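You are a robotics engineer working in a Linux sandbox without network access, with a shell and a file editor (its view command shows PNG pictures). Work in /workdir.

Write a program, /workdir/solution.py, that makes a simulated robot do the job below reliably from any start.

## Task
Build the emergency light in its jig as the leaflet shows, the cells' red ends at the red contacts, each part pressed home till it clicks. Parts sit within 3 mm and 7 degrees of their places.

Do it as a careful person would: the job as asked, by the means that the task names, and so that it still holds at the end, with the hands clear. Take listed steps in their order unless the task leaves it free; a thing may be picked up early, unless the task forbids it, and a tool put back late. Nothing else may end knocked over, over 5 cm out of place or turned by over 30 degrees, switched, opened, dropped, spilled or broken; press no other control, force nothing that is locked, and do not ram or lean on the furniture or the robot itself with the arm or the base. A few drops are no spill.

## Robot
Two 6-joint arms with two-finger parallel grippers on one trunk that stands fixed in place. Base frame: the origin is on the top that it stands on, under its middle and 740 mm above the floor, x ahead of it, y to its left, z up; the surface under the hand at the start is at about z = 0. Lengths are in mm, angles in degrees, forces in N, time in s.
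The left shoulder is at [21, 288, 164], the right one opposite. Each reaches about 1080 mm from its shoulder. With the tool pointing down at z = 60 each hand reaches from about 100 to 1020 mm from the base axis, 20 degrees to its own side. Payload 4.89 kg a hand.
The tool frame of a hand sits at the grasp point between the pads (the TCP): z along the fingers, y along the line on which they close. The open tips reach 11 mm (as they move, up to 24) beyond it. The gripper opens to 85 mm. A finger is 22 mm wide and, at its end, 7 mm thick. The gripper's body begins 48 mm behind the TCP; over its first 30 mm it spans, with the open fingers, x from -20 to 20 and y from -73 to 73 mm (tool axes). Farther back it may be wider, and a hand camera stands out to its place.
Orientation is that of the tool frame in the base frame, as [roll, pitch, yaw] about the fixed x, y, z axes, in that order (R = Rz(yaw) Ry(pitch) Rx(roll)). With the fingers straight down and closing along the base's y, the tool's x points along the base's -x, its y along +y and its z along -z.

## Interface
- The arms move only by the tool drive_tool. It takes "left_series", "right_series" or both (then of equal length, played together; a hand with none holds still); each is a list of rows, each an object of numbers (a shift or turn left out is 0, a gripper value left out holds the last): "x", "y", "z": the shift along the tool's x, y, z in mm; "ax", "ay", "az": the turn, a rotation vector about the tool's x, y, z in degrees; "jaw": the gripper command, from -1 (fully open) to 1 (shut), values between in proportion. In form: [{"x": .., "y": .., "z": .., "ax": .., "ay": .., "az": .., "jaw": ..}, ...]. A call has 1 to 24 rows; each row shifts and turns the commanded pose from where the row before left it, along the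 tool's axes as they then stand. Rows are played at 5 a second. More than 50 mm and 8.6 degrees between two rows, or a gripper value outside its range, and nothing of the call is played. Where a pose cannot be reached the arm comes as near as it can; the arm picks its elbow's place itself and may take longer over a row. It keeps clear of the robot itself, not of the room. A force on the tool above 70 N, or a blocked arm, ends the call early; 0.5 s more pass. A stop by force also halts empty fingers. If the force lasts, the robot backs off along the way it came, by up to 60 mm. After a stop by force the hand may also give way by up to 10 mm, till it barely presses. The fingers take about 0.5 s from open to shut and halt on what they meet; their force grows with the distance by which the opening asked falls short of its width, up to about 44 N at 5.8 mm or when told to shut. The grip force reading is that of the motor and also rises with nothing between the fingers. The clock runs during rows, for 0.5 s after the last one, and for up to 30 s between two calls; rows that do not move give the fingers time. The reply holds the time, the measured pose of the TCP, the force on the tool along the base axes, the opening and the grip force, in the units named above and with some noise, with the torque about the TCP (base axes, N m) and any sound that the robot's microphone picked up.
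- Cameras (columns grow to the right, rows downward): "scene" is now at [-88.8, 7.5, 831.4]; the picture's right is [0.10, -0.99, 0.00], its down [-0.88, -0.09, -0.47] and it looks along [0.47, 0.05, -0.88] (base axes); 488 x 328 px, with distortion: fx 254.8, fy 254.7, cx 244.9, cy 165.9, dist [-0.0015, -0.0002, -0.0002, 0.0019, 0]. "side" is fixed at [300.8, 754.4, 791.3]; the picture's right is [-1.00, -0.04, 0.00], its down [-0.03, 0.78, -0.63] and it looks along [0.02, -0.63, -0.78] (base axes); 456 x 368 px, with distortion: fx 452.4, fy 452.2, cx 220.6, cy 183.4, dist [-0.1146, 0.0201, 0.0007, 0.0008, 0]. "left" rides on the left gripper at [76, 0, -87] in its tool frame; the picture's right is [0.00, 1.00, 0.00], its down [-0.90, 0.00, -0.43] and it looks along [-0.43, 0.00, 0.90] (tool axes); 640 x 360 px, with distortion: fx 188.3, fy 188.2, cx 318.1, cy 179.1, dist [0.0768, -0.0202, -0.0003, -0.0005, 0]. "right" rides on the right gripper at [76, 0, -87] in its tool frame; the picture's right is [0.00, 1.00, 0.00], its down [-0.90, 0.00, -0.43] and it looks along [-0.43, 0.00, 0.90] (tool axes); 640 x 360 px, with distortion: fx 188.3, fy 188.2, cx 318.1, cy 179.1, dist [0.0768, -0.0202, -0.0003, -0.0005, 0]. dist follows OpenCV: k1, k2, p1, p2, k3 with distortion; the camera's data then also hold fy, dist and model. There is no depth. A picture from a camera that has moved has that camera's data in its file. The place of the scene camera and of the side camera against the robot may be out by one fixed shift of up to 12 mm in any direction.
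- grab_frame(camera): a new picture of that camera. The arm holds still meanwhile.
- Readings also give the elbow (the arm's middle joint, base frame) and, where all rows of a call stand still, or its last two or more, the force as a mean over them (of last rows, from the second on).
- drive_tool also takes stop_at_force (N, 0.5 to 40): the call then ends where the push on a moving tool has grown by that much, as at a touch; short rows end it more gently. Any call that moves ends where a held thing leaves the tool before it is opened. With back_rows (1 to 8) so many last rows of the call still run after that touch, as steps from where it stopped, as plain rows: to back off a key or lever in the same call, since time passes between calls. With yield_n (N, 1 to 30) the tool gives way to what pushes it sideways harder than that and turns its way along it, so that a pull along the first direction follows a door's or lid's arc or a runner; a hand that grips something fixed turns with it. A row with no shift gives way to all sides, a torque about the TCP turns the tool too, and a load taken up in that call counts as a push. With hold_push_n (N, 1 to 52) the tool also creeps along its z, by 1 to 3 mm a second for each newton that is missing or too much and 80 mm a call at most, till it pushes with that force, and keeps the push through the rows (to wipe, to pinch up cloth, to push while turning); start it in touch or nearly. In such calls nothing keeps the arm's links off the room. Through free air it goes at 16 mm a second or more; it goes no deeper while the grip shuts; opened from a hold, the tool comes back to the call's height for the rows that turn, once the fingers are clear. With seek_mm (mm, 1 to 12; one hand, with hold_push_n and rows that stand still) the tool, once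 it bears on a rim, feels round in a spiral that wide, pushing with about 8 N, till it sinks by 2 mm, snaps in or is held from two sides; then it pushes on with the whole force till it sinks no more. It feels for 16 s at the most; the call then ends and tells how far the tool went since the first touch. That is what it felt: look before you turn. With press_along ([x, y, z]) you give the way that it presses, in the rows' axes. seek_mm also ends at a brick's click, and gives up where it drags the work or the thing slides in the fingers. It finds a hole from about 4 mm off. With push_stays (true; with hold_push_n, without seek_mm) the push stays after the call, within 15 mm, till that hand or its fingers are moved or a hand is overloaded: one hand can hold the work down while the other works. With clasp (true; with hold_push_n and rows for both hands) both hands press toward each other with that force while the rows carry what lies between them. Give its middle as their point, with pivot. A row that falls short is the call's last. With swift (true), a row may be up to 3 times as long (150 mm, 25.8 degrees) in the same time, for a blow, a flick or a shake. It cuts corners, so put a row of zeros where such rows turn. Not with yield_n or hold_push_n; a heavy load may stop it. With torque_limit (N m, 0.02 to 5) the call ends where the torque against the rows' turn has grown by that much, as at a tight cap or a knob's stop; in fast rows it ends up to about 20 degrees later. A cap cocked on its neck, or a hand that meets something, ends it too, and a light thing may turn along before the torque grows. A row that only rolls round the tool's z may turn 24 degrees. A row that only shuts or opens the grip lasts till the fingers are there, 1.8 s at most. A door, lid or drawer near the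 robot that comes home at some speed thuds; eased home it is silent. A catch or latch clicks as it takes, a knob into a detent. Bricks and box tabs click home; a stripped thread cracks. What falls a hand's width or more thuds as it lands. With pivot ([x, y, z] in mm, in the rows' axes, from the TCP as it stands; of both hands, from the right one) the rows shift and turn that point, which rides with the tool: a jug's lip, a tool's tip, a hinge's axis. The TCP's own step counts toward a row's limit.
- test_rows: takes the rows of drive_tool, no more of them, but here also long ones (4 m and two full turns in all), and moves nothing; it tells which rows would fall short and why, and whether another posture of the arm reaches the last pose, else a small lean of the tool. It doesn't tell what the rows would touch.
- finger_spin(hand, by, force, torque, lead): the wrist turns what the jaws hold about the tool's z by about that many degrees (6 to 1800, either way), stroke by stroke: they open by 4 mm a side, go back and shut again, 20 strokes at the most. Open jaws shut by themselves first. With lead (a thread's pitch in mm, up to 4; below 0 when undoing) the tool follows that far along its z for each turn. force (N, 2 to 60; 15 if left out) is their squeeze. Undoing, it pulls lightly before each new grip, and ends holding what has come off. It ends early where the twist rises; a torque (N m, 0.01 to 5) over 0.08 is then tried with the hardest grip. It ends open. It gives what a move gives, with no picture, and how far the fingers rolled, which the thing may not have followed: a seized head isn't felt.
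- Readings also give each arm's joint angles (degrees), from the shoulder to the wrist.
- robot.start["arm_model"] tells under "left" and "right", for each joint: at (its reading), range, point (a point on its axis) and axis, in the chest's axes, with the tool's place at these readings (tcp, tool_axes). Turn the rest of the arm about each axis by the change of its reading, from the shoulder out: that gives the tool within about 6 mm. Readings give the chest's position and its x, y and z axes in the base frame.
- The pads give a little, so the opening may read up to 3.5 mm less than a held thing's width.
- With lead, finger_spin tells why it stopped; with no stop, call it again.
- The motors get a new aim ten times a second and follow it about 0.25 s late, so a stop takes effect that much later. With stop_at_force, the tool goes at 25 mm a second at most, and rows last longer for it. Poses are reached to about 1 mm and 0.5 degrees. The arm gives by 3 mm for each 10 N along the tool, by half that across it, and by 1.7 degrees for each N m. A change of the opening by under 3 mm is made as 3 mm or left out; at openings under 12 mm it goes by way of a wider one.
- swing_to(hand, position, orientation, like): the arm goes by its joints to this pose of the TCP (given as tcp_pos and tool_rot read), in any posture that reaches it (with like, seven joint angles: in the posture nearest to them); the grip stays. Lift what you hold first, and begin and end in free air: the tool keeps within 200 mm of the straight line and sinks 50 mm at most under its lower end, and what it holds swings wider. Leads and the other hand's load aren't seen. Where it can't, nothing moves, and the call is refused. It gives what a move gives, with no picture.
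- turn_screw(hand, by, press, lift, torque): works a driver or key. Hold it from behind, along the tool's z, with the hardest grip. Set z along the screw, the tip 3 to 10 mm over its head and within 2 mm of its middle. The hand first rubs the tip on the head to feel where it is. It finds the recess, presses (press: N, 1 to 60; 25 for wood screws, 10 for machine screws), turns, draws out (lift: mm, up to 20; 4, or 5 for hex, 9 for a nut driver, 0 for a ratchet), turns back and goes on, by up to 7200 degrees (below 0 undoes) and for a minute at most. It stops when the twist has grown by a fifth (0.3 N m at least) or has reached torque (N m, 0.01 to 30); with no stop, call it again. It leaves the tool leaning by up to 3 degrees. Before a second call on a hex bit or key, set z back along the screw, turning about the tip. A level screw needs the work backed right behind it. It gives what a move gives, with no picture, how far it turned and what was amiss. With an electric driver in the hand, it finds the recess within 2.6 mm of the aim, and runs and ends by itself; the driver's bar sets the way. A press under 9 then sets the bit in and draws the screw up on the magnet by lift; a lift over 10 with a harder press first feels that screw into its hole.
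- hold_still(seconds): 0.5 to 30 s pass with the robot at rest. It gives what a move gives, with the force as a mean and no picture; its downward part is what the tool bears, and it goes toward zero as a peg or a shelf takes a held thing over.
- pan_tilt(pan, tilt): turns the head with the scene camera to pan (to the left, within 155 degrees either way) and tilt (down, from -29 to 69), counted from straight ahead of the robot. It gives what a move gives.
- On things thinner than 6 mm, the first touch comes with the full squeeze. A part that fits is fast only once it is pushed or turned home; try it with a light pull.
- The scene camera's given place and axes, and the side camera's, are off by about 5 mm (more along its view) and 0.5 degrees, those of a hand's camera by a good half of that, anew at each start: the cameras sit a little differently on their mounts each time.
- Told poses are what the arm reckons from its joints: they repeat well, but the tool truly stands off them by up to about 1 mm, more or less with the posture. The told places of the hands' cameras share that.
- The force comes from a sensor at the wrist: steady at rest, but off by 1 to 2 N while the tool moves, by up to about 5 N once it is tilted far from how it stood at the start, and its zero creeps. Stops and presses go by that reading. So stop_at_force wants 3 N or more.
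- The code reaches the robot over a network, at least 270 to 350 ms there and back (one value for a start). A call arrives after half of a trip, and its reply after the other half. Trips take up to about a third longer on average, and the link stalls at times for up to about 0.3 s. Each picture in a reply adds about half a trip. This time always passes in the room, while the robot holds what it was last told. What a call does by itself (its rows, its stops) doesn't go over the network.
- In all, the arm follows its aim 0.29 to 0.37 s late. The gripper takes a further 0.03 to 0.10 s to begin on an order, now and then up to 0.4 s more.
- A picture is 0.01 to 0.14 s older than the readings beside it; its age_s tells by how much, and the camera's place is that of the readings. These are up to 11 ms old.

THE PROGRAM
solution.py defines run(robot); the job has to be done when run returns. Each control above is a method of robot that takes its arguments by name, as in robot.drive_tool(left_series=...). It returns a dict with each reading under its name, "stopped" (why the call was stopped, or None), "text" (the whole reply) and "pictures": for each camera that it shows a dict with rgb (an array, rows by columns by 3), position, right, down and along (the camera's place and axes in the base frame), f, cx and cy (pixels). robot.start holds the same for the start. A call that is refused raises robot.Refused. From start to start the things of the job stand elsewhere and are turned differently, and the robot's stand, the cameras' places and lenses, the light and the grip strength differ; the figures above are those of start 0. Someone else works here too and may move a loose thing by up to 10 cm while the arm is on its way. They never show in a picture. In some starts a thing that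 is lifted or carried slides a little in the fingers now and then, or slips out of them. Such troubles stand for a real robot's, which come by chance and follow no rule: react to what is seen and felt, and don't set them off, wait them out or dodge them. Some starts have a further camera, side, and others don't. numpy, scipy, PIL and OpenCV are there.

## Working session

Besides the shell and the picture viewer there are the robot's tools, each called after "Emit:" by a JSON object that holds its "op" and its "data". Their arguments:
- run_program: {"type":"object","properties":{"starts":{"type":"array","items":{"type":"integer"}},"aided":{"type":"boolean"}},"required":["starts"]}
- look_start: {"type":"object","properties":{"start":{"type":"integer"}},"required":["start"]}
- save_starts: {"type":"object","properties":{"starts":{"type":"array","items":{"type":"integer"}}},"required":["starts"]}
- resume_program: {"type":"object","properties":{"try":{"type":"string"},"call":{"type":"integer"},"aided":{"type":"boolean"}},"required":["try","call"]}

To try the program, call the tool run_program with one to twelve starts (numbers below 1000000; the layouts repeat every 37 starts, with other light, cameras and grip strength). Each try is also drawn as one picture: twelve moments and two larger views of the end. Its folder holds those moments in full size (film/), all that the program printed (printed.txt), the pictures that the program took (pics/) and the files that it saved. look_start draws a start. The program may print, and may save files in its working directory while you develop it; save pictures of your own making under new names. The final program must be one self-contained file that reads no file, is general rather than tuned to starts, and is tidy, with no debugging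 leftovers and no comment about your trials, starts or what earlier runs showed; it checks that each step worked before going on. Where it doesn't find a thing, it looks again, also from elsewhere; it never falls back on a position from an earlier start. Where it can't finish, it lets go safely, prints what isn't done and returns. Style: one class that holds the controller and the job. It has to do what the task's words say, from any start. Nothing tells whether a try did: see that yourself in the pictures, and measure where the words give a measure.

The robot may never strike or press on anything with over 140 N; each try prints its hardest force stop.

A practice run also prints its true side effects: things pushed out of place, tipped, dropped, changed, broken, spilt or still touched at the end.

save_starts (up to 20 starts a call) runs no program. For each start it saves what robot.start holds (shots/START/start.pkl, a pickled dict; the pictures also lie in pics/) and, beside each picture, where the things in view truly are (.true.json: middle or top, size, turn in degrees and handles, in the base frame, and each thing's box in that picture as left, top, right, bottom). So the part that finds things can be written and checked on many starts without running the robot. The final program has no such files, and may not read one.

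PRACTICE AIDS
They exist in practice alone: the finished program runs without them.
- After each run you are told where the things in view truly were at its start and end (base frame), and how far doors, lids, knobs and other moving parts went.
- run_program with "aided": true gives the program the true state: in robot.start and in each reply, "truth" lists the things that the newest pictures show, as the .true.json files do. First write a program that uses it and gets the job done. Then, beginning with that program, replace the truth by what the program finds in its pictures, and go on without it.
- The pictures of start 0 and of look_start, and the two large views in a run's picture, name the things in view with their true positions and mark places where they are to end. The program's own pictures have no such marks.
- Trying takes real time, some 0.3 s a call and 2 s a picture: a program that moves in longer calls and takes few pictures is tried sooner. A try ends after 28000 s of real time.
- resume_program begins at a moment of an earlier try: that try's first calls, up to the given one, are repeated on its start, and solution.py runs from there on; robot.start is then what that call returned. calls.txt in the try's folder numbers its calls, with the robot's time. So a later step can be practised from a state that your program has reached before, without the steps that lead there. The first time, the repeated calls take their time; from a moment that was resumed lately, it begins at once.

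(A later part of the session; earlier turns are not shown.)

```bash
cd /workdir; cat > /tmp/tab.py <<'E'
import json,pickle,glob,os,collections
by=collections.defaultdict(list)
for s in range(37):
    if not os.path.exists(f'shots/{s}'): continue
    t=json.load(open(f'shots/{s}/pics/000_scene.true.json'))['things']
    for x in t: by[x['name']].append((s,x))
for n,l in by.items():
    print('==',n,len(l), set(tuple(x['size']) for s,x in l))
    print('   '+'; '.join(f"{s}:{int(x['centre'][0])},{int(x['centre'][1])},{int(x['centre'][2])} y{int(x['yaw'])} t{x['tilt']}" for s,x in l))
E
python3 /tmp/tab.py
```

```text
== white led strip 37 {(290.0, 46.0, 9.0)}
   0:248,4,5 y-93 t0; 1:244,-72,5 y-93 t0; 2:196,137,5 y92 t0; 3:89,188,5 y-100 t0; 4:141,78,5 y106 t0; 5:173,43,5 y119 t0; 6:172,84,5 y-108 t0; 7:240,23,5 y-92 t0; 8:169,83,5 y90 t0; 9:222,46,5 y-100 t0; 10:247,47,5 y-91 t0; 11:127,-189,5 y-95 t0; 12:231,-82,5 y-96 t0; 13:228,191,5 y104 t0; 14:223,37,5 y-90 t0; 15:238,59,5 y-91 t0; 16:212,86,5 y-77 t0; 17:212,-97,5 y-78 t0; 18:190,71,5 y123 t0; 19:158,118,5 y98 t0; 20:207,-15,5 y-62 t0; 21:243,-1,5 y-89 t0; 22:62,126,5 y-180 t0; 23:207,118,5 y95 t0; 24:234,14,5 y105 t0; 25:215,98,5 y-94 t0; 26:250,84,5 y-92 t0; 27:224,-146,5 y70 t0; 28:161,11,5 y125 t0; 29:155,54,5 y72 t0; 30:183,97,5 y-88 t0; 31:213,-124,5 y102 t0; 32:167,76,5 y-120 t0; 33:205,-68,5 y-91 t0; 34:193,-226,5 y-61 t0; 35:254,-22,5 y-95 t0; 36:243,50,5 y-93 t0
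== green cell 111 {(14.0, 50.0, 14.0)}
   0:472,-248,13 y-100 t8; 0:464,-289,13 y-100 t7; 0:319,-304,7 y51 t0; 1:270,-274,13 y-73 t7; 1:546,-289,7 y120 t0; 1:428,-459,7 y-135 t0; 2:510,-117,7 y11 t0; 2:529,-222,7 y-128 t0; 2:313,-169,7 y48 t0; 3:475,-243,7 y162 t0; 3:523,-338,7 y-31 t0; 3:297,-321,7 y-81 t0; 4:392,-255,7 y-144 t0; 4:490,-200,7 y18 t0; 4:279,-270,13 y-78 t7; 5:395,-200,7 y-23 t0; 5:307,-289,13 y-129 t7; 5:280,-322,13 y-129 t7; 6:455,-290,7 y-92 t0; 6:419,-217,7 y66 t0; 6:266,-371,13 y-108 t7; 7:115,-70,7 y-96 t0; 7:238,-266,7 y-4 t0; 7:320,-326,7 y132 t0; 8:477,-137,7 y-156 t0; 8:468,-227,7 y33 t0; 8:255,-340,7 y16 t0; 9:501,-198,7 y152 t0; 9:437,-143,7 y9 t0; 9:276,-202,7 y-56 t0; 10:471,-134,7 y117 t0; 10:385,-217,13 y-97 t7; 10:402,-372,7 y-18 t0; 11:329,-210,13 y-103 t7; 11:508,-270,7 y-72 t0; 11:430,-239,7 y40 t0; 12:477,-272,7 y112 t0; 12:445,-388,7 y128 t0; 12:314,-486,7 y-145 t0; 13:318,-182,13 y-85 t8; 13:321,-224,13 y-85 t7; 13:495,-229,7 y122 t0; 14:485,-244,7 y145 t0; 14:411,-246,13 y-98 t7; 14:434,-408,7 y-144 t0; 15:239,-112,7 y-90 t0; 15:423,-268,13 y-62 t7; 15:375,-386,7 y85 t0; 16:454,-171,7 y-127 t0; 16:502,-246,7 y2 t0; 16:311,-300,7 y-8 t0; 17:465,-194,7 y119 t0; 17:490,-292,7 y-133 t0; 17:316,-354,7 y-173 t0; 18:484,-208,7 y156 t0; 18:594,-253,7 y160 t0; 18:448,-315,7 y-159 t0; 19:403,-191,7 y32 t0; 19:279,-224,13 y-103 t7; 19:471,-204,7 y-67 t0; 20:256,-197,7 y147 t0; 20:272,-291,7 y53 t0; 20:369,-416,7 y-69 t0; 21:438,-239,7 y1 t0; 21:558,-271,7 y-34 t0; 21:251,-307,7 y-71 t0; 22:136,-40,7 y30 t0; 22:222,-182,7 y167 t0; 22:154,-171,7 y59 t0; 23:255,-167,7 y177 t0; 23:225,-302,7 y-40 t0; 23:303,-381,7 y53 t0; 24:350,-300,13 y-83 t7; 24:477,-312,7 y49 t0; 24:242,-365,7 y139 t0; 25:287,-202,7 y-147 t0; 25:183,-224,7 y-120 t0; 25:264,-318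,7 y78 t0; 26:329,-142,7 y5 t0; 26:396,-197,13 y-72 t7; 26:246,-264,7 y-142 t0; 27:514,-317,7 y-42 t0; 27:385,-385,13 y-118 t7; 27:563,-479,7 y102 t0; 28:387,-317,13 y-92 t7; 28:507,-389,7 y-28 t0; 28:373,-459,7 y125 t0; 29:479,-260,7 y103 t0; 29:380,-264,13 y-90 t7; 29:499,-381,7 y-66 t0; 30:418,-176,7 y-94 t0; 30:329,-221,13 y-88 t7; 30:462,-270,7 y-53 t0; 31:445,-293,7 y-102 t0; 31:461,-362,7 y108 t0; 31:309,-327,7 y-154 t0; 32:472,-213,7 y-100 t0; 32:523,-252,7 y87 t0; 32:454,-322,7 y171 t0; 33:447,-307,7 y92 t0; 33:363,-374,13 y-103 t7; 33:182,-286,7 y39 t0; 34:382,-218,13 y-86 t8; 34:385,-260,13 y-86 t7; 34:504,-256,7 y52 t0; 35:310,-240,13 y-78 t7; 35:401,-211,7 y162 t0; 35:478,-312,7 y-5 t0; 36:174,-137,7 y-139 t0; 36:390,-305,13 y-103 t7; 36:302,-300,7 y6 t0
== charger board 37 {(50.0, 44.0, 19.0)}
   0:547,290,9 y-92 t0; 1:264,355,9 y-140 t0; 2:384,295,9 y77 t0; 3:380,419,9 y-5 t0; 4:423,257,9 y144 t0; 5:370,255,9 y122 t0; 6:0,208,9 y-102 t0; 7:487,257,9 y66 t0; 8:332,271,9 y67 t0; 9:516,452,9 y61 t0; 10:253,403,9 y176 t0; 11:152,189,9 y-16 t0; 12:69,150,9 y-74 t0; 13:272,466,9 y-96 t0; 14:226,307,9 y138 t0; 15:447,325,9 y-164 t0; 16:61,181,9 y-171 t0; 17:255,301,9 y77 t0; 18:409,251,9 y-19 t0; 19:391,467,9 y155 t0; 20:465,338,9 y-40 t0; 21:94,202,9 y61 t0; 22:364,329,9 y-55 t0; 23:262,311,9 y16 t0; 24:347,180,9 y18 t0; 25:310,418,9 y113 t0; 26:142,135,9 y-46 t0; 27:193,104,9 y-48 t0; 28:250,287,9 y-39 t0; 29:311,246,9 y18 t0; 30:330,325,9 y119 t0; 31:510,145,9 y80 t0; 32:531,318,9 y108 t0; 33:313,157,9 y84 t0; 34:202,-41,9 y2 t0; 35:254,358,9 y39 t0; 36:163,44,9 y-136 t0
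== red fuse 37 {(12.0, 26.0, 22.0)}
   0:389,218,6 y-172 t90; 1:78,98,6 y-59 t90; 2:510,349,6 y2 t90; 3:275,33,6 y-120 t90; 4:322,284,6 y-96 t90; 5:456,351,6 y-1 t90; 6:283,344,6 y-166 t90; 7:261,201,6 y55 t90; 8:229,209,6 y-71 t90; 9:253,350,6 y-148 t90; 10:442,318,6 y-90 t90; 11:237,301,6 y-71 t90; 12:191,218,6 y78 t90; 13:318,310,6 y144 t90; 14:227,405,6 y156 t90; 15:449,396,6 y61 t90; 16:192,296,6 y-107 t90; 17:488,344,6 y115 t90; 18:148,288,6 y-63 t90; 19:375,337,6 y163 t90; 20:363,232,6 y29 t90; 21:258,201,6 y68 t90; 22:480,392,6 y-146 t90; 23:548,302,6 y65 t90; 24:399,288,6 y-67 t90; 25:163,367,6 y-11 t90; 26:446,294,6 y172 t90; 27:142,232,6 y40 t90; 28:518,205,6 y-91 t90; 29:537,286,6 y-56 t90; 30:234,375,6 y-9 t90; 31:106,23,6 y62 t90; 32:296,221,6 y-26 t90; 33:97,255,6 y-174 t90; 34:205,316,6 y-33 t90; 35:324,227,6 y158 t90; 36:176,241,6 y-128 t90
== terminal block 37 {(16.0, 40.0, 18.0)}
   0:368,287,9 y-162 t0; 1:163,17,9 y8 t0; 2:294,326,9 y172 t0; 3:301,197,9 y70 t0; 4:188,361,9 y146 t0; 5:216,322,9 y-119 t0; 6:187,-157,9 y133 t0; 7:412,259,9 y15 t0; 8:264,156,9 y-7 t0; 9:400,301,9 y110 t0; 10:172,222,9 y-47 t0; 11:142,314,9 y-179 t0; 12:244,317,9 y-165 t0; 13:485,213,9 y-2 t0; 14:510,310,9 y69 t0; 15:365,285,9 y21 t0; 16:337,244,9 y132 t0; 17:279,223,9 y77 t0; 18:282,274,9 y-86 t0; 19:418,296,9 y-84 t0; 20:194,229,9 y86 t0; 21:178,-43,9 y104 t0; 22:237,280,9 y11 t0; 23:366,259,9 y167 t0; 24:272,290,9 y-52 t0; 25:414,302,9 y-117 t0; 26:105,231,9 y16 t0; 27:419,233,9 y98 t0; 28:357,144,9 y95 t0; 29:208,338,9 y-63 t0; 30:75,157,9 y-44 t0; 31:116,279,9 y-119 t0; 32:157,343,9 y160 t0; 33:135,58,9 y34 t0; 34:115,302,9 y21 t0; 35:244,228,9 y-32 t0; 36:290,407,9 y62 t0
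== cable grommet 73 {(12.0, 20.0, 19.0)}
   0:311,424,6 y-163 t90; 0:162,176,6 y-149 t90; 1:321,245,6 y-146 t90; 1:248,204,6 y-102 t90; 2:219,368,6 y167 t90; 2:446,287,6 y-69 t90; 3:433,239,6 y-137 t90; 3:235,-101,6 y122 t90; 4:251,374,6 y-97 t90; 4:476,146,6 y-105 t90; 5:403,434,6 y-74 t90; 5:293,350,6 y-173 t90; 6:67,322,6 y-87 t90; 6:368,289,6 y110 t90; 7:311,441,6 y-144 t90; 7:98,186,6 y41 t90; 8:135,264,6 y-127 t90; 8:279,437,6 y45 t90; 9:145,238,6 y46 t90; 9:480,294,6 y50 t90; 10:146,298,6 y1 t90; 10:206,352,6 y92 t90; 11:441,285,6 y-24 t90; 11:345,417,6 y17 t90; 12:340,189,6 y-110 t90; 12:242,179,6 y151 t90; 13:451,381,6 y82 t90; 13:441,275,6 y-100 t90; 14:397,261,6 y54 t90; 14:504,375,6 y-16 t90; 15:84,235,6 y-177 t90; 15:257,412,6 y-20 t90; 16:352,291,6 y-91 t90; 16:216,340,6 y-78 t90; 17:221,112,6 y73 t90; 17:476,226,6 y-11 t90; 18:443,324,6 y-165 t90; 18:241,372,6 y-123 t90; 19:284,344,6 y-137 t90; 20:36,216,6 y-138 t90; 20:438,163,6 y27 t90; 21:486,269,6 y-118 t90; 21:329,198,6 y-104 t90; 22:415,262,6 y-15 t90; 22:152,218,6 y-157 t90; 23:310,434,6 y-92 t90; 23:302,242,6 y-120 t90; 24:495,307,6 y-102 t90; 24:173,248,6 y-100 t90; 25:314,265,6 y50 t90; 25:133,-63,6 y92 t90; 26:334,300,6 y-88 t90; 26:426,346,6 y140 t90; 27:90,-120,6 y-16 t90; 27:320,322,6 y-149 t90; 28:170,-177,6 y110 t90; 28:94,195,6 y-33 t90; 29:370,437,6 y33 t90; 29:425,324,6 y78 t90; 30:185,365,6 y-103 t90; 30:239,321,6 y-30 t90; 31:346,129,6 y139 t90; 31:85,-52,6 y14 t90; 32:279,404,6 y-149 t90; 32:430,237,6 y-142 t90; 33:185,139,6 y-8 t90; 33:142,192,6 y-105 t90; 34:257,210,6 y134 t90; 34:475,328,6 y86 t90; 35:448,373,6 y-89 t90; 35:234,156,6 y6 t90; 36:325,274,6 y7 t90; 36:399,287,6 y-39 t90
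== opal dome 74 {(30.0, 30.0, 14.0)}
   0:383,-272,7 y-133 t0; 0:244,-364,7 y-70 t0; 1:409,-265,7 y5 t0; 1:120,-105,7 y166 t0; 2:200,-236,7 y-158 t0; 2:102,-56,7 y-144 t0; 3:172,-79,7 y-73 t0; 3:106,-184,7 y120 t0; 4:553,-308,7 y-171 t0; 4:162,-236,7 y97 t0; 5:453,-243,7 y-154 t0; 5:173,-262,7 y-61 t0; 6:301,-459,7 y167 t0; 6:115,-203,7 y-138 t0; 7:193,-252,7 y84 t0; 7:254,-198,7 y-96 t0; 8:272,95,7 y-42 t0; 8:472,-352,7 y106 t0; 9:131,-145,7 y141 t0; 9:87,27,7 y-140 t0; 10:206,-143,7 y-143 t0; 10:98,49,7 y30 t0; 11:199,-303,7 y-50 t0; 11:481,-161,7 y-136 t0; 12:185,-296,7 y-143 t0; 12:254,-376,7 y-120 t0; 13:267,-86,7 y140 t0; 13:362,-323,7 y-20 t0; 14:218,-314,7 y-44 t0; 14:108,-61,7 y-101 t0; 15:151,14,7 y172 t0; 15:90,-38,7 y-53 t0; 16:246,-378,7 y60 t0; 16:210,-243,7 y129 t0; 17:306,-206,7 y-65 t0; 17:168,-281,7 y-38 t0; 18:170,-218,7 y61 t0; 18:274,-374,7 y10 t0; 19:166,-88,7 y4 t0; 19:196,-238,7 y33 t0; 20:252,-381,7 y43 t0; 20:179,-314,7 y-39 t0; 21:293,-251,7 y-110 t0; 21:134,-248,7 y152 t0; 22:257,-266,7 y-127 t0; 22:171,-249,7 y63 t0; 23:107,0,7 y148 t0; 23:454,-308,7 y-24 t0; 24:149,-208,7 y51 t0; 24:202,-430,7 y61 t0; 25:509,-245,7 y78 t0; 25:457,-296,7 y-93 t0; 26:144,-73,7 y101 t0; 26:321,-253,7 y71 t0; 27:20,-269,7 y41 t0; 27:273,-385,7 y-112 t0; 28:451,-249,7 y37 t0; 28:219,-163,7 y113 t0; 29:281,-411,7 y6 t0; 29:209,-178,7 y-3 t0; 30:287,-339,7 y-161 t0; 30:73,-87,7 y-176 t0; 31:114,-211,7 y133 t0; 31:234,-369,7 y-73 t0; 32:143,-155,7 y23 t0; 32:245,-144,7 y-17 t0; 33:243,-403,7 y10 t0; 33:54,-88,7 y-44 t0; 34:487,-198,7 y13 t0; 34:244,60,7 y60 t0; 35:225,-226,7 y102 t0; 35:181,17,7 y23 t0; 36:252,-401,7 y73 t0; 36:522,-230,7 y-114 t0
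== pilot cap 22 {(13.0, 13.0, 13.0)}
   0:176,-90,7 y53 t0; 2:246,-166,7 y103 t0; 4:473,-34,7 y-126 t0; 6:72,-77,7 y-105 t0; 7:473,-158,7 y16 t0; 8:434,-140,7 y-148 t0; 9:352,-328,7 y135 t0; 10:285,-154,7 y115 t0; 11:379,-194,7 y-106 t0; 13:124,58,7 y-67 t0; 16:262,-156,7 y-75 t0; 19:383,-284,7 y65 t0; 20:459,-278,7 y-87 t0; 21:210,-372,7 y-72 t0; 22:508,-230,7 y67 t0; 23:433,-184,7 y-138 t0; 26:176,-10,7 y59 t0; 29:415,-22,7 y84 t0; 33:531,-308,7 y-14 t0; 34:308,-273,7 y172 t0; 35:487,-139,7 y-95 t0; 36:229,-122,7 y150 t0
== clear cover 37 {(320.0, 74.0, 34.0)}
   0:489,53,17 y-90 t0; 1:479,-25,17 y-88 t0; 2:472,95,17 y-87 t0; 3:466,17,17 y94 t0; 4:258,89,17 y-89 t0; 5:468,74,17 y-92 t0; 6:419,-4,17 y-90 t0; 7:467,38,17 y-93 t0; 8:455,106,17 y-91 t0; 9:477,68,17 y-90 t0; 10:470,103,17 y-87 t0; 11:463,65,17 y-90 t0; 12:469,-51,17 y-88 t0; 13:488,1,17 y-87 t0; 14:470,20,17 y-90 t0; 15:456,-17,17 y-89 t0; 16:484,41,17 y-88 t0; 17:471,16,17 y-85 t0; 18:474,29,17 y-94 t0; 19:418,58,17 y-89 t0; 20:478,-81,17 y-85 t0; 21:468,-36,17 y-88 t0; 22:411,20,17 y92 t0; 23:467,43,17 y-89 t0; 24:473,34,17 y-90 t0; 25:474,-33,17 y-92 t0; 26:479,44,17 y-92 t0; 27:462,-79,17 y-93 t0; 28:455,-6,17 y-89 t0; 29:481,2,17 y-89 t0; 30:422,69,17 y-96 t0; 31:461,-81,17 y-89 t0; 32:467,-14,17 y-81 t0; 33:465,-60,17 y-97 t0; 34:473,32,17 y-91 t0; 35:455,71,17 y-92 t0; 36:465,23,17 y-91 t0
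== emergency light leaflet 37 {(420.0, 193.0, 265.0)}
   0:641,8,133 y-90 t0; 1:647,23,133 y-91 t0; 2:648,121,133 y-90 t0; 3:635,-4,133 y-91 t0; 4:612,65,133 y-92 t0; 5:634,81,133 y-92 t0; 6:573,-22,133 y-90 t0; 7:631,-24,133 y-89 t0; 8:632,-91,133 y-91 t0; 9:630,74,133 y-91 t0; 10:630,36,133 y-90 t0; 11:624,-6,133 y-88 t0; 12:635,-95,133 y-92 t0; 13:649,75,133 y-90 t0; 14:625,-24,133 y-91 t0; 15:627,39,133 y-88 t0; 16:639,34,133 y-90 t0; 17:648,15,133 y-90 t0; 18:639,20,133 y-90 t0; 19:583,115,133 y-93 t0; 20:645,-49,133 y-91 t0; 21:629,-7,133 y-88 t0; 22:573,53,133 y-92 t0; 23:630,26,133 y-87 t0; 24:630,-201,133 y-89 t0; 25:641,22,133 y-88 t0; 26:642,77,133 y-90 t0; 27:628,-46,133 y-88 t0; 28:630,-101,133 y-87 t0; 29:634,11,133 y-90 t0; 30:589,103,133 y-90 t0; 31:637,-113,133 y-92 t0; 32:644,40,133 y-90 t0; 33:646,-45,133 y-91 t0; 34:633,39,133 y-90 t0; 35:644,51,133 y-91 t0; 36:636,137,133 y-93 t0
== cell rest 33 {(124.0, 40.0, 12.0)}
   0:464,-289,6 y-100 t0; 1:283,-314,6 y-73 t0; 2:380,-215,6 y-90 t0; 3:380,-315,6 y-90 t0; 5:306,-290,6 y-129 t0; 6:278,-331,6 y-108 t0; 7:380,-265,6 y-90 t0; 8:380,-265,6 y-90 t0; 9:380,-215,6 y-90 t0; 10:385,-218,6 y-97 t0; 11:320,-252,6 y-103 t0; 12:380,-365,6 y-90 t0; 14:411,-247,6 y-98 t0; 15:423,-268,6 y-62 t0; 16:380,-265,6 y-90 t0; 17:380,-265,6 y-90 t0; 18:380,-265,6 y-90 t0; 19:278,-225,6 y-103 t0; 20:380,-315,6 y-90 t0; 22:330,-215,6 y-90 t0; 23:380,-265,6 y-90 t0; 24:355,-342,6 y-83 t0; 25:380,-265,6 y-90 t0; 26:396,-197,6 y-72 t0; 27:385,-386,6 y-118 t0; 28:385,-360,6 y-92 t0; 29:380,-265,6 y-90 t0; 30:329,-222,6 y-88 t0; 31:380,-365,6 y-90 t0; 32:380,-265,6 y-90 t0; 33:363,-374,6 y-103 t0; 34:385,-261,6 y-86 t0; 36:390,-305,6 y-102 t0
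== emergency light housing 29 {(320.0, 74.0, 41.0)}
   0:350,20,21 y-90 t0; 1:350,-30,21 y-90 t0; 3:350,-30,21 y-90 t0; 4:350,20,21 y-90 t0; 6:300,-30,21 y-90 t0; 7:350,20,21 y-90 t0; 10:350,70,21 y-90 t0; 11:350,20,21 y-90 t0; 12:350,-80,21 y-90 t0; 13:350,70,21 y-90 t0; 14:350,20,21 y-90 t0; 15:350,20,21 y-90 t0; 17:350,20,21 y-90 t0; 18:350,20,21 y-90 t0; 19:300,70,21 y-90 t0; 20:350,-30,21 y-90 t0; 21:350,-30,21 y-90 t0; 24:350,-80,21 y-90 t0; 25:350,20,21 y-90 t0; 27:350,-80,21 y-90 t0; 28:350,-80,21 y-90 t0; 29:350,20,21 y-90 t0; 30:300,70,21 y-90 t0; 31:350,-80,21 y-90 t0; 32:350,20,21 y-90 t0; 33:350,-80,21 y-90 t0; 34:350,20,21 y-90 t0; 35:350,20,21 y-90 t0; 36:350,20,21 y-90 t0
== fuse stand 23 {(36.0, 44.0, 12.0)}
   2:345,400,6 y-90 t0; 3:345,300,6 y-90 t0; 4:345,350,6 y-90 t0; 5:345,350,6 y-90 t0; 8:345,350,6 y-90 t0; 9:345,400,6 y-90 t0; 13:345,400,6 y-90 t0; 14:345,350,6 y-90 t0; 15:345,350,6 y-90 t0; 16:345,350,6 y-90 t0; 17:345,350,6 y-90 t0; 18:345,350,6 y-90 t0; 19:295,400,6 y-90 t0; 21:345,300,6 y-90 t0; 23:345,350,6 y-90 t0; 24:345,250,6 y-90 t0; 25:345,350,6 y-90 t0; 26:345,400,6 y-90 t0; 27:345,250,6 y-90 t0; 28:345,250,6 y-90 t0; 31:345,250,6 y-90 t0; 32:345,350,6 y-90 t0; 35:345,350,6 y-90 t0
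```

```bash
mkdir -p /workdir/dev; cd /workdir; cat > dev/base.py <<'E'
import numpy as np, cv2, pickle
from scipy.spatial.transform import Rotation as Rot

def rot_of(rpy): return Rot.from_euler('xyz', rpy, degrees=True).as_matrix()
def down(yaw=0., pitch=0.):
    """tool pointing down; yaw 0 closes along base y with the camera toward the robot; pitch>0 leans the fingers to the far side"""
    return Rot.from_euler('z', yaw, degrees=True).as_matrix() @ Rot.from_euler('y', -pitch, degrees=True).as_matrix() @ np.diag([-1., 1., -1.])

class B:
    def __init__(s, robot):
        s.r = robot; s.last = robot.start; s.n = 0
        s.cmd = {h: s.pose(h) for h in ('left', 'right')}
    def pose(s, h): return np.array(s.last[h + '_tcp_pos'], float), rot_of(s.last[h + '_tool_rot'])
    def rows(s, p0, R0, p1, R1, step=45., turn=8.):
        rv = Rot.from_matrix(R0.T @ R1).as_rotvec(degrees=True)
        n = max(1, int(np.ceil(np.linalg.norm(p1 - p0) / step)), int(np.ceil(np.linalg.norm(rv) / turn)))
        out = []; R = R0.copy(); dR = Rot.from_rotvec(rv / n, degrees=True).as_matrix()
        for i in range(n):
            d = R.T @ (p1 - p0) / n
            out.append(dict(x=d[0], y=d[1], z=d[2], ax=rv[0] / n, ay=rv[1] / n, az=rv[2] / n)); R = R @ dR
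        return [{k: float(v) for k, v in r.items()} for r in out]
    def drive(s, h, rows, **k):
        s.last = s.r.drive_tool(**{h + '_series': rows}, **k); return s.last
    def move(s, h, p, R=None, jaw=None, step=45., turn=8., **k):
        p0, R0 = s.pose(h); R = R0 if R is None else R
        rows = s.rows(p0, R0, np.array(p, float), R, step, turn)
        if jaw is not None: rows[0]['jaw'] = jaw
        for i in range(0, len(rows), 24): s.drive(h, rows[i:i + 24], **k)
        print('move', h, np.round(p, 1), '->', s.last[h + '_tcp_pos'], s.last[h + '_tool_rot'], s.last[h + '_force'], s.last['stopped'], 't', s.last['clock'])
    def grab(s, cam, name):
        r = s.r.grab_frame(camera=cam); p = r['pictures'][cam]
        pickle.dump((p, r.get('truth')), open(name + '.pkl', 'wb')); cv2.imwrite(name + '.png', p['rgb'][..., ::-1]); return p
E
cat dev/base.py > solution.py; cat >> solution.py <<'E'

def run(robot):
    b = B(robot)
    print(robot.start.keys())
    b.move('left', [400, 100, 330], down(0))
    print(b.last['text']); print(b.last.keys(), b.last['pictures'].keys())
    r = robot.grab_frame(camera='left'); print(r['text'], r.keys())
    # leaflet
    for i,(y,z,x) in enumerate([(100,260,520),(0,260,520),(-100,260,520),(100,150,470),(0,150,470),(-100,150,470)]):
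        b.move('left', [x, y+8, z], down(0, 70))
        b.grab('left', f'leaf{i}')
    b.move('left', [400, 100, 250], down(0))
    for i,(y,z,x) in enumerate([(20,130,400),(120,80,400),(20,80,400),(-80,80,400),(260,80,420),(290,80,560),(400,80,340)]):
        b.move('left', [x, y, z], down(0, 0))
        b.grab('left', f'top{i}')
E
```

```text
(no output)
```

Emit:
{"op": "run_program", "data": {"starts": [0], "aided": true}}

```text
start 0: the program ran to its end; ended at 37 s after 29 calls; force stops 0; side effects: none; picture: runs/004_start0/film.png
truly, at the start (base frame, mm): white led strip middle [248.0, 4.0, 5.0], turned -93.0 degrees; green cell middle [472.0, -248.0, 13.0], turned -100.0 degrees; green cell middle [464.0, -289.0, 13.0], turned -100.0 degrees; green cell middle [319.0, -304.0, 7.0], turned 51.0 degrees; charger board middle [547.0, 290.0, 9.0], turned -92.0 degrees; red fuse middle [389.0, 218.0, 6.0], turned -172.0 degrees; terminal block middle [368.0, 287.0, 9.0], turned -162.0 degrees; cable grommet middle [311.0, 424.0, 6.0], turned -163.0 degrees; cable grommet middle [162.0, 176.0, 6.0], turned -149.0 degrees; opal dome middle [383.0, -272.0, 7.0], turned -133.0 degrees; opal dome middle [244.0, -364.0, 7.0], turned -70.0 degrees; pilot cap middle [176.0, -90.0, 7.0], turned 53.0 degrees; clear cover middle [489.0, 53.0, 17.0], turned -90.0 degrees; emergency light leaflet middle [641.0, 8.0, 133.0], turned -90.0 degrees; cell rest middle [464.0, -289.0, 6.0], turned -100.0 degrees; emergency light housing middle [350.0, 20.0, 21.0], turned -90.0 degrees
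truly, at the end (base frame, mm): white led strip middle [248.0, 4.0, 5.0], turned -93.0 degrees; green cell middle [472.0, -248.0, 13.0], turned -100.0 degrees; green cell middle [464.0, -289.0, 13.0], turned -100.0 degrees; green cell middle [319.0, -304.0, 7.0], turned 51.0 degrees; charger board middle [547.0, 290.0, 9.0], turned -92.0 degrees; red fuse middle [389.0, 218.0, 6.0], turned -172.0 degrees; terminal block middle [368.0, 287.0, 9.0], turned -162.0 degrees; cable grommet middle [311.0, 424.0, 6.0], turned -163.0 degrees; cable grommet middle [162.0, 176.0, 6.0], turned -149.0 degrees; opal dome middle [383.0, -272.0, 7.0], turned -133.0 degrees; opal dome middle [244.0, -364.0, 7.0], turned -70.0 degrees; pilot cap middle [176.0, -90.0, 7.0], turned 53.0 degrees; clear cover middle [489.0, 53.0, 17.0], turned -90.0 degrees; fuse stand middle [345.0, 350.0, 6.0], turned -90.0 degrees; cell rest middle [464.0, -289.0, 6.0], turned -100.0 degrees; emergency light housing middle [350.0, 20.0, 21.0], turned -90.0 degrees
_force: 0.1
left_joint angles: [26.7, -6.1, 0.0, 98.2, 92.2, 90.1, 26.7]
left_elbow: [16.1, 434.1, 587.0]
right_tcp_pos: [643.6, -368.2, 260.7]
right_tool_rot: [-179.8, 0.1, -180.0]
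right_force: [0.1, -0.1, 0.1]
right_torque: [0.01, 0.02, 0.01]
right_gripper_width: 85.1
right_grasp_force: 0.0
right_joint angles: [-8.1, 11.7, 0.0, 89.7, 101.5, 90.2, -8.1]
right_elbow: [145.8, -425.2, 579.8]
left joints allow a turn about the tool's z of: [200.0, -140.0]
chest position: [0.1, -0.0, 163.9]
chest axes: [[1.0, 0.0001, 0.0], [-0.0001, 1.0, 0.0], [0.0, 0.0, 1.0]]
head pan, tilt: [6.0, 62.1]
dict_keys(['stopped', 'text', 'clock', 'left_tcp_pos', 'left_tool_rot', 'left_force', 'left_torque', 'left_gripper_width', 'left_grasp_force', 'left_joint angles', 'left_elbow', 'right_tcp_pos', 'right_tool_rot', 'right_force', 'right_torque', 'right_gripper_width', 'right_grasp_force', 'right_joint angles', 'right_elbow', "left joints allow a turn about the tool's z of", 'chest position', 'chest axes', 'head pan, tilt', 'truth', 'pictures']) dict_keys([])
taken dict_keys(['stopped', 'text', 'taken', 'truth', 'pictures'])
move left [520 108 260] -> [520.7, 108.2, 259.2] [179.8, 69.7, 179.9] [-2.6, 4.0, 0.9] None t 5.0
move left [520   8 260] -> [518.7, 7.6, 260.5] [179.4, 70.2, 179.3] [-3.2, 3.8, 1.3] None t 7.0
move left [520 -92 260] -> [520.7, -92.2, 260.4] [-179.1, 70.0, -178.9] [-3.2, 4.4, 0.9] None t 9.0
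move left [470 108 150] -> [471.0, 109.1, 150.5] [-179.6, 70.2, -179.7] [-2.4, 4.5, 0.5] None t 11.6
move left [470   8 150] -> [469.6, 7.4, 149.2] [179.9, 69.7, 179.8] [-2.8, 4.0, 0.8] None t 13.8
move left [470 -92 150] -> [470.1, -92.2, 150.0] [179.6, 69.7, 179.8] [-2.9, 4.9, 1.4] None t 15.8
move left [400 100 250] -> [400.9, 100.8, 248.9] [-179.9, 0.3, 179.7] [-0.1, 0.0, 0.4] None t 19.8
move left [400  20 130] -> [399.7, 20.8, 130.6] [179.7, 0.1, -179.7] [-0.3, 0.2, 0.1] None t 22.4
move left [400 120  80] -> [399.7, 119.8, 79.5] [-179.6, 0.1, 179.7] [-0.2, 0.0, 0.0] None t 24.4
move left [400  20  80] -> [400.1, 19.5, 79.4] [179.8, 0.0, -179.8] [-0.5, 0.7, 0.0] None t 26.4
move left [400 -80  80] -> [400.2, -79.9, 80.7] [-180.0, 0.1, 179.8] [-0.8, 0.1, -0.4] None t 28.3
move left [420 260  80] -> [419.2, 260.2, 79.3] [-179.6, 0.1, 179.8] [-1.0, -0.6, -0.9] None t 31.3
move left [560 290  80] -> [561.0, 290.9, 79.2] [179.7, -0.4, -179.8] [-1.3, 0.2, 0.5] None t 33.6
move left [340 400  80] -> [338.9, 398.9, 79.4] [-180.0, 0.2, -179.8] [-0.7, 0.7, -0.2] None t 36.4
```

```bash
cd /workdir; ls -R runs/004_start0 | head -80; cat runs/004_start0/calls.txt | cut -c1-200 | head
```

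```text
runs/004_start0:
calls.txt
film
film.png
leaf0.pkl
leaf0.png
leaf1.pkl
leaf1.png
leaf2.pkl
leaf2.png
leaf3.pkl
leaf3.png
leaf4.pkl
leaf4.png
leaf5.pkl
leaf5.png
pics
printed.txt
solution.py
top0.pkl
top0.png
top1.pkl
top1.png
top2.pkl
top2.png
top3.pkl
top3.png
top4.pkl
top4.png
top5.pkl
top5.png
top6.pkl
top6.png

runs/004_start0/film:
00_0s.png
01_5s.png
02_5s.png
03_12s.png
04_20s.png
05_20s.png
06_26s.png
07_26s.png
08_32s.png
09_37s.png
10_37s.png
11_37s.png

runs/004_start0/pics:
000_left.json
000_left.png
000_right.json
000_right.png
000_scene.json
000_scene.png
000_side.json
000_side.png
002_left.json
002_left.png
005_left.json
005_left.png
007_left.json
007_left.png
009_left.json
009_left.png
012_left.json
012_left.png
014_left.json
014_left.png
016_left.json
016_left.png
020_left.json
020_left.png
022_left.json
022_left.png
025_left.json
025_left.png
027_left.json
027_left.png
029_left.json
1 1.6 s drive_tool
2 1.9 s grab_frame
3 5.0 s drive_tool
4 5.3 s grab_frame
5 7.0 s drive_tool
6 7.3 s grab_frame
7 9.0 s drive_tool
8 9.3 s grab_frame
9 11.6 s drive_tool
10 12.0 s grab_frame
```

View /workdir/runs/004_start0/film.png

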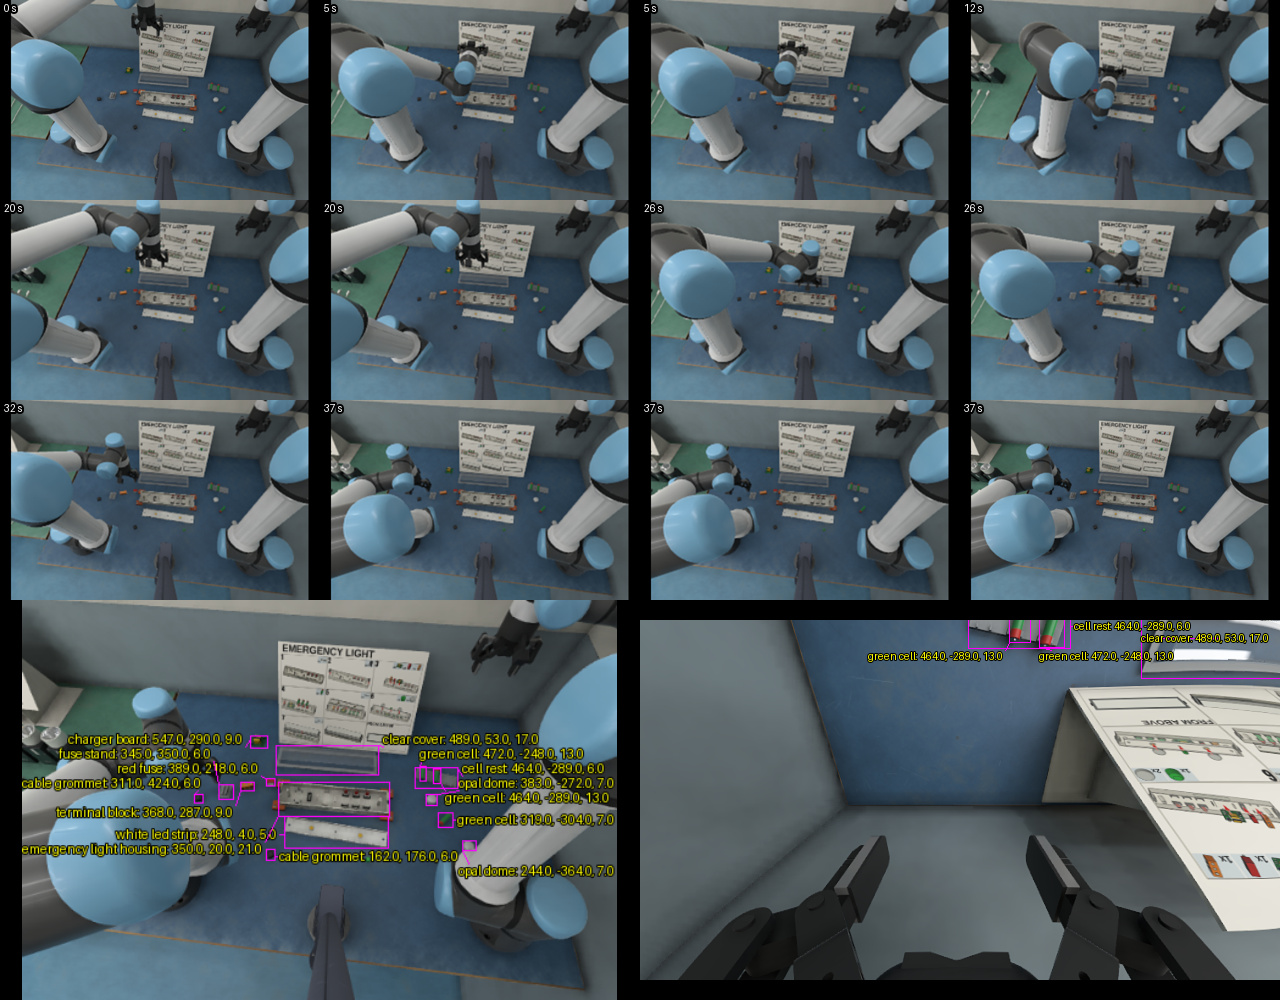

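```bash
cd /workdir/runs/004_start0; python3 - <<'E'
import cv2,numpy as np
ims=[cv2.imread(f'leaf{i}.png')[::-1,::-1] for i in range(6)]
cv2.imwrite('/tmp/a.png',np.vstack([np.hstack(ims[:3]),np.hstack(ims[3:])]))
ims=[cv2.imread(f'top{i}.png') for i in range(7)]+[np.zeros((360,640,3),np.uint8)]
cv2.imwrite('/tmp/b.png',np.vstack([np.hstack(ims[i:i+2]) for i in range(0,8,2)]))
E
```

```text
(no output)
```

View /tmp/a.png

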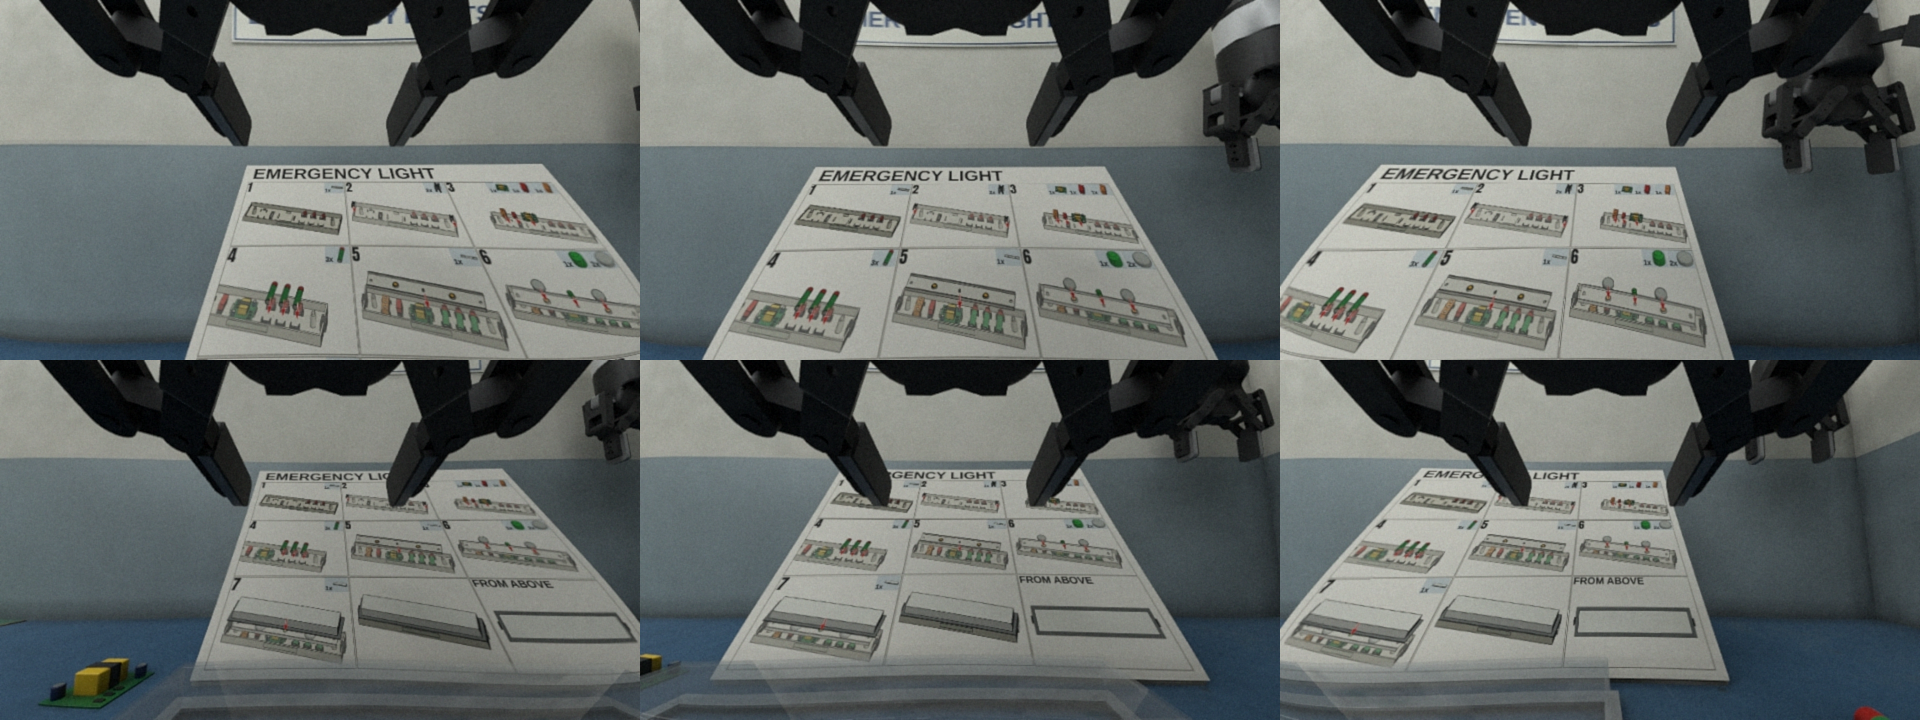

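View /tmp/b.png

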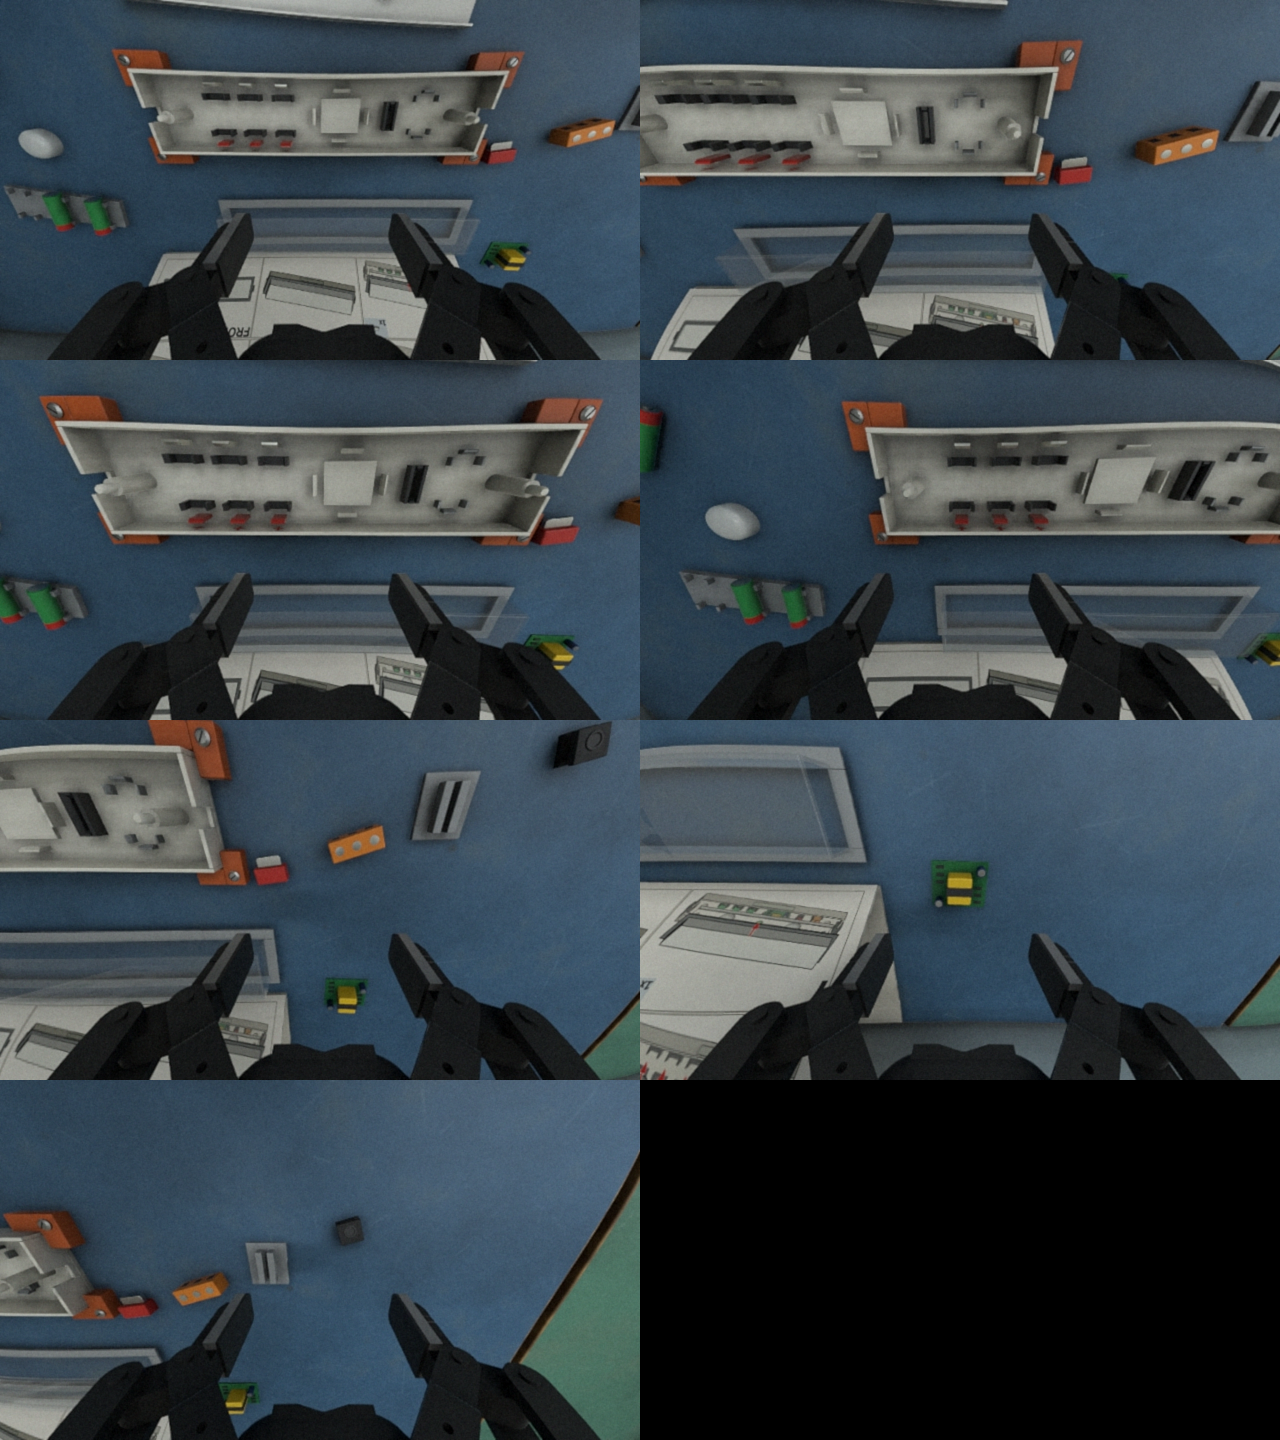

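```bash
cd /workdir; cat dev/base.py > solution.py; cat >> solution.py <<'E'

CAM = np.array([76., 0, -87]); ALONG = np.array([-.43, 0, .903])
def look(b, h, target, R, dist, name, upv=0.):
    # camera at dist from the target; upv: degrees by which the target sits above the picture's middle
    a = Rot.from_euler('y', upv, degrees=True).as_matrix() @ ALONG
    p = np.array(target, float) - R @ (CAM + a * dist)
    b.move(h, p, R); b.grab(h, name)

def run(robot):
    b = B(robot)
    b.move('left', [400, 100, 330], down(0))
    n = np.array([-.81, 0, .587]); up = np.array([.587, 0, .81])
    for i, s in enumerate([255, 160, 65]):
        for j, y in enumerate([140, 0, -140]):
            t = np.array([545, 8 + y, 0]) + up * s
            look(b, 'left', t, down(0, 43), 125, f'leaf{i}{j}', 15)
    b.move('left', [400, 100, 250], down(0))
    for i, y in enumerate([165, 130, 100, 65, 30, 0, -30, -60, -95, -125]):
        b.move('left', [426, y, 58], down(0)); b.grab('left', f'top{i}')
    b.move('left', [400, 20, 150], down(0))
    for i, y in enumerate([-100, 4, 110]):
        b.move('left', [300, y, 58], down(0)); b.grab('left', f'strip{i}')
    b.move('left', [300, 200, 150], down(0))
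    for nm, t in dict(fuse=[389, 218, 6], term=[368, 287, 9], stand=[345, 350, 6], grom=[311, 424, 6], board=[547, 290, 9]).items():
        for k, (yaw, pitch) in enumerate([(0, 0), (0, 40), (-70, 35)]):
            R = down(yaw, pitch)
            a = Rot.from_euler('y', 25 if pitch == 0 else 8, degrees=True).as_matrix() @ ALONG
            p = np.array(t, float) - R @ (CAM + a * (118 if pitch == 0 else 150))
            if pitch: p = np.array(t, float) - R @ (CAM + Rot.from_euler('y', 35, degrees=True).as_matrix() @ ALONG * 100)
            p[2] = max(p[2], 45)
            b.move('left', b.pose('left')[0] * [1, 1, 0] + [0, 0, 130])
            b.move('left', [p[0], p[1], 130], R)
            b.move('left', p, R); b.grab('left', f'{nm}{k}')
E
```

```text
(no output)
```

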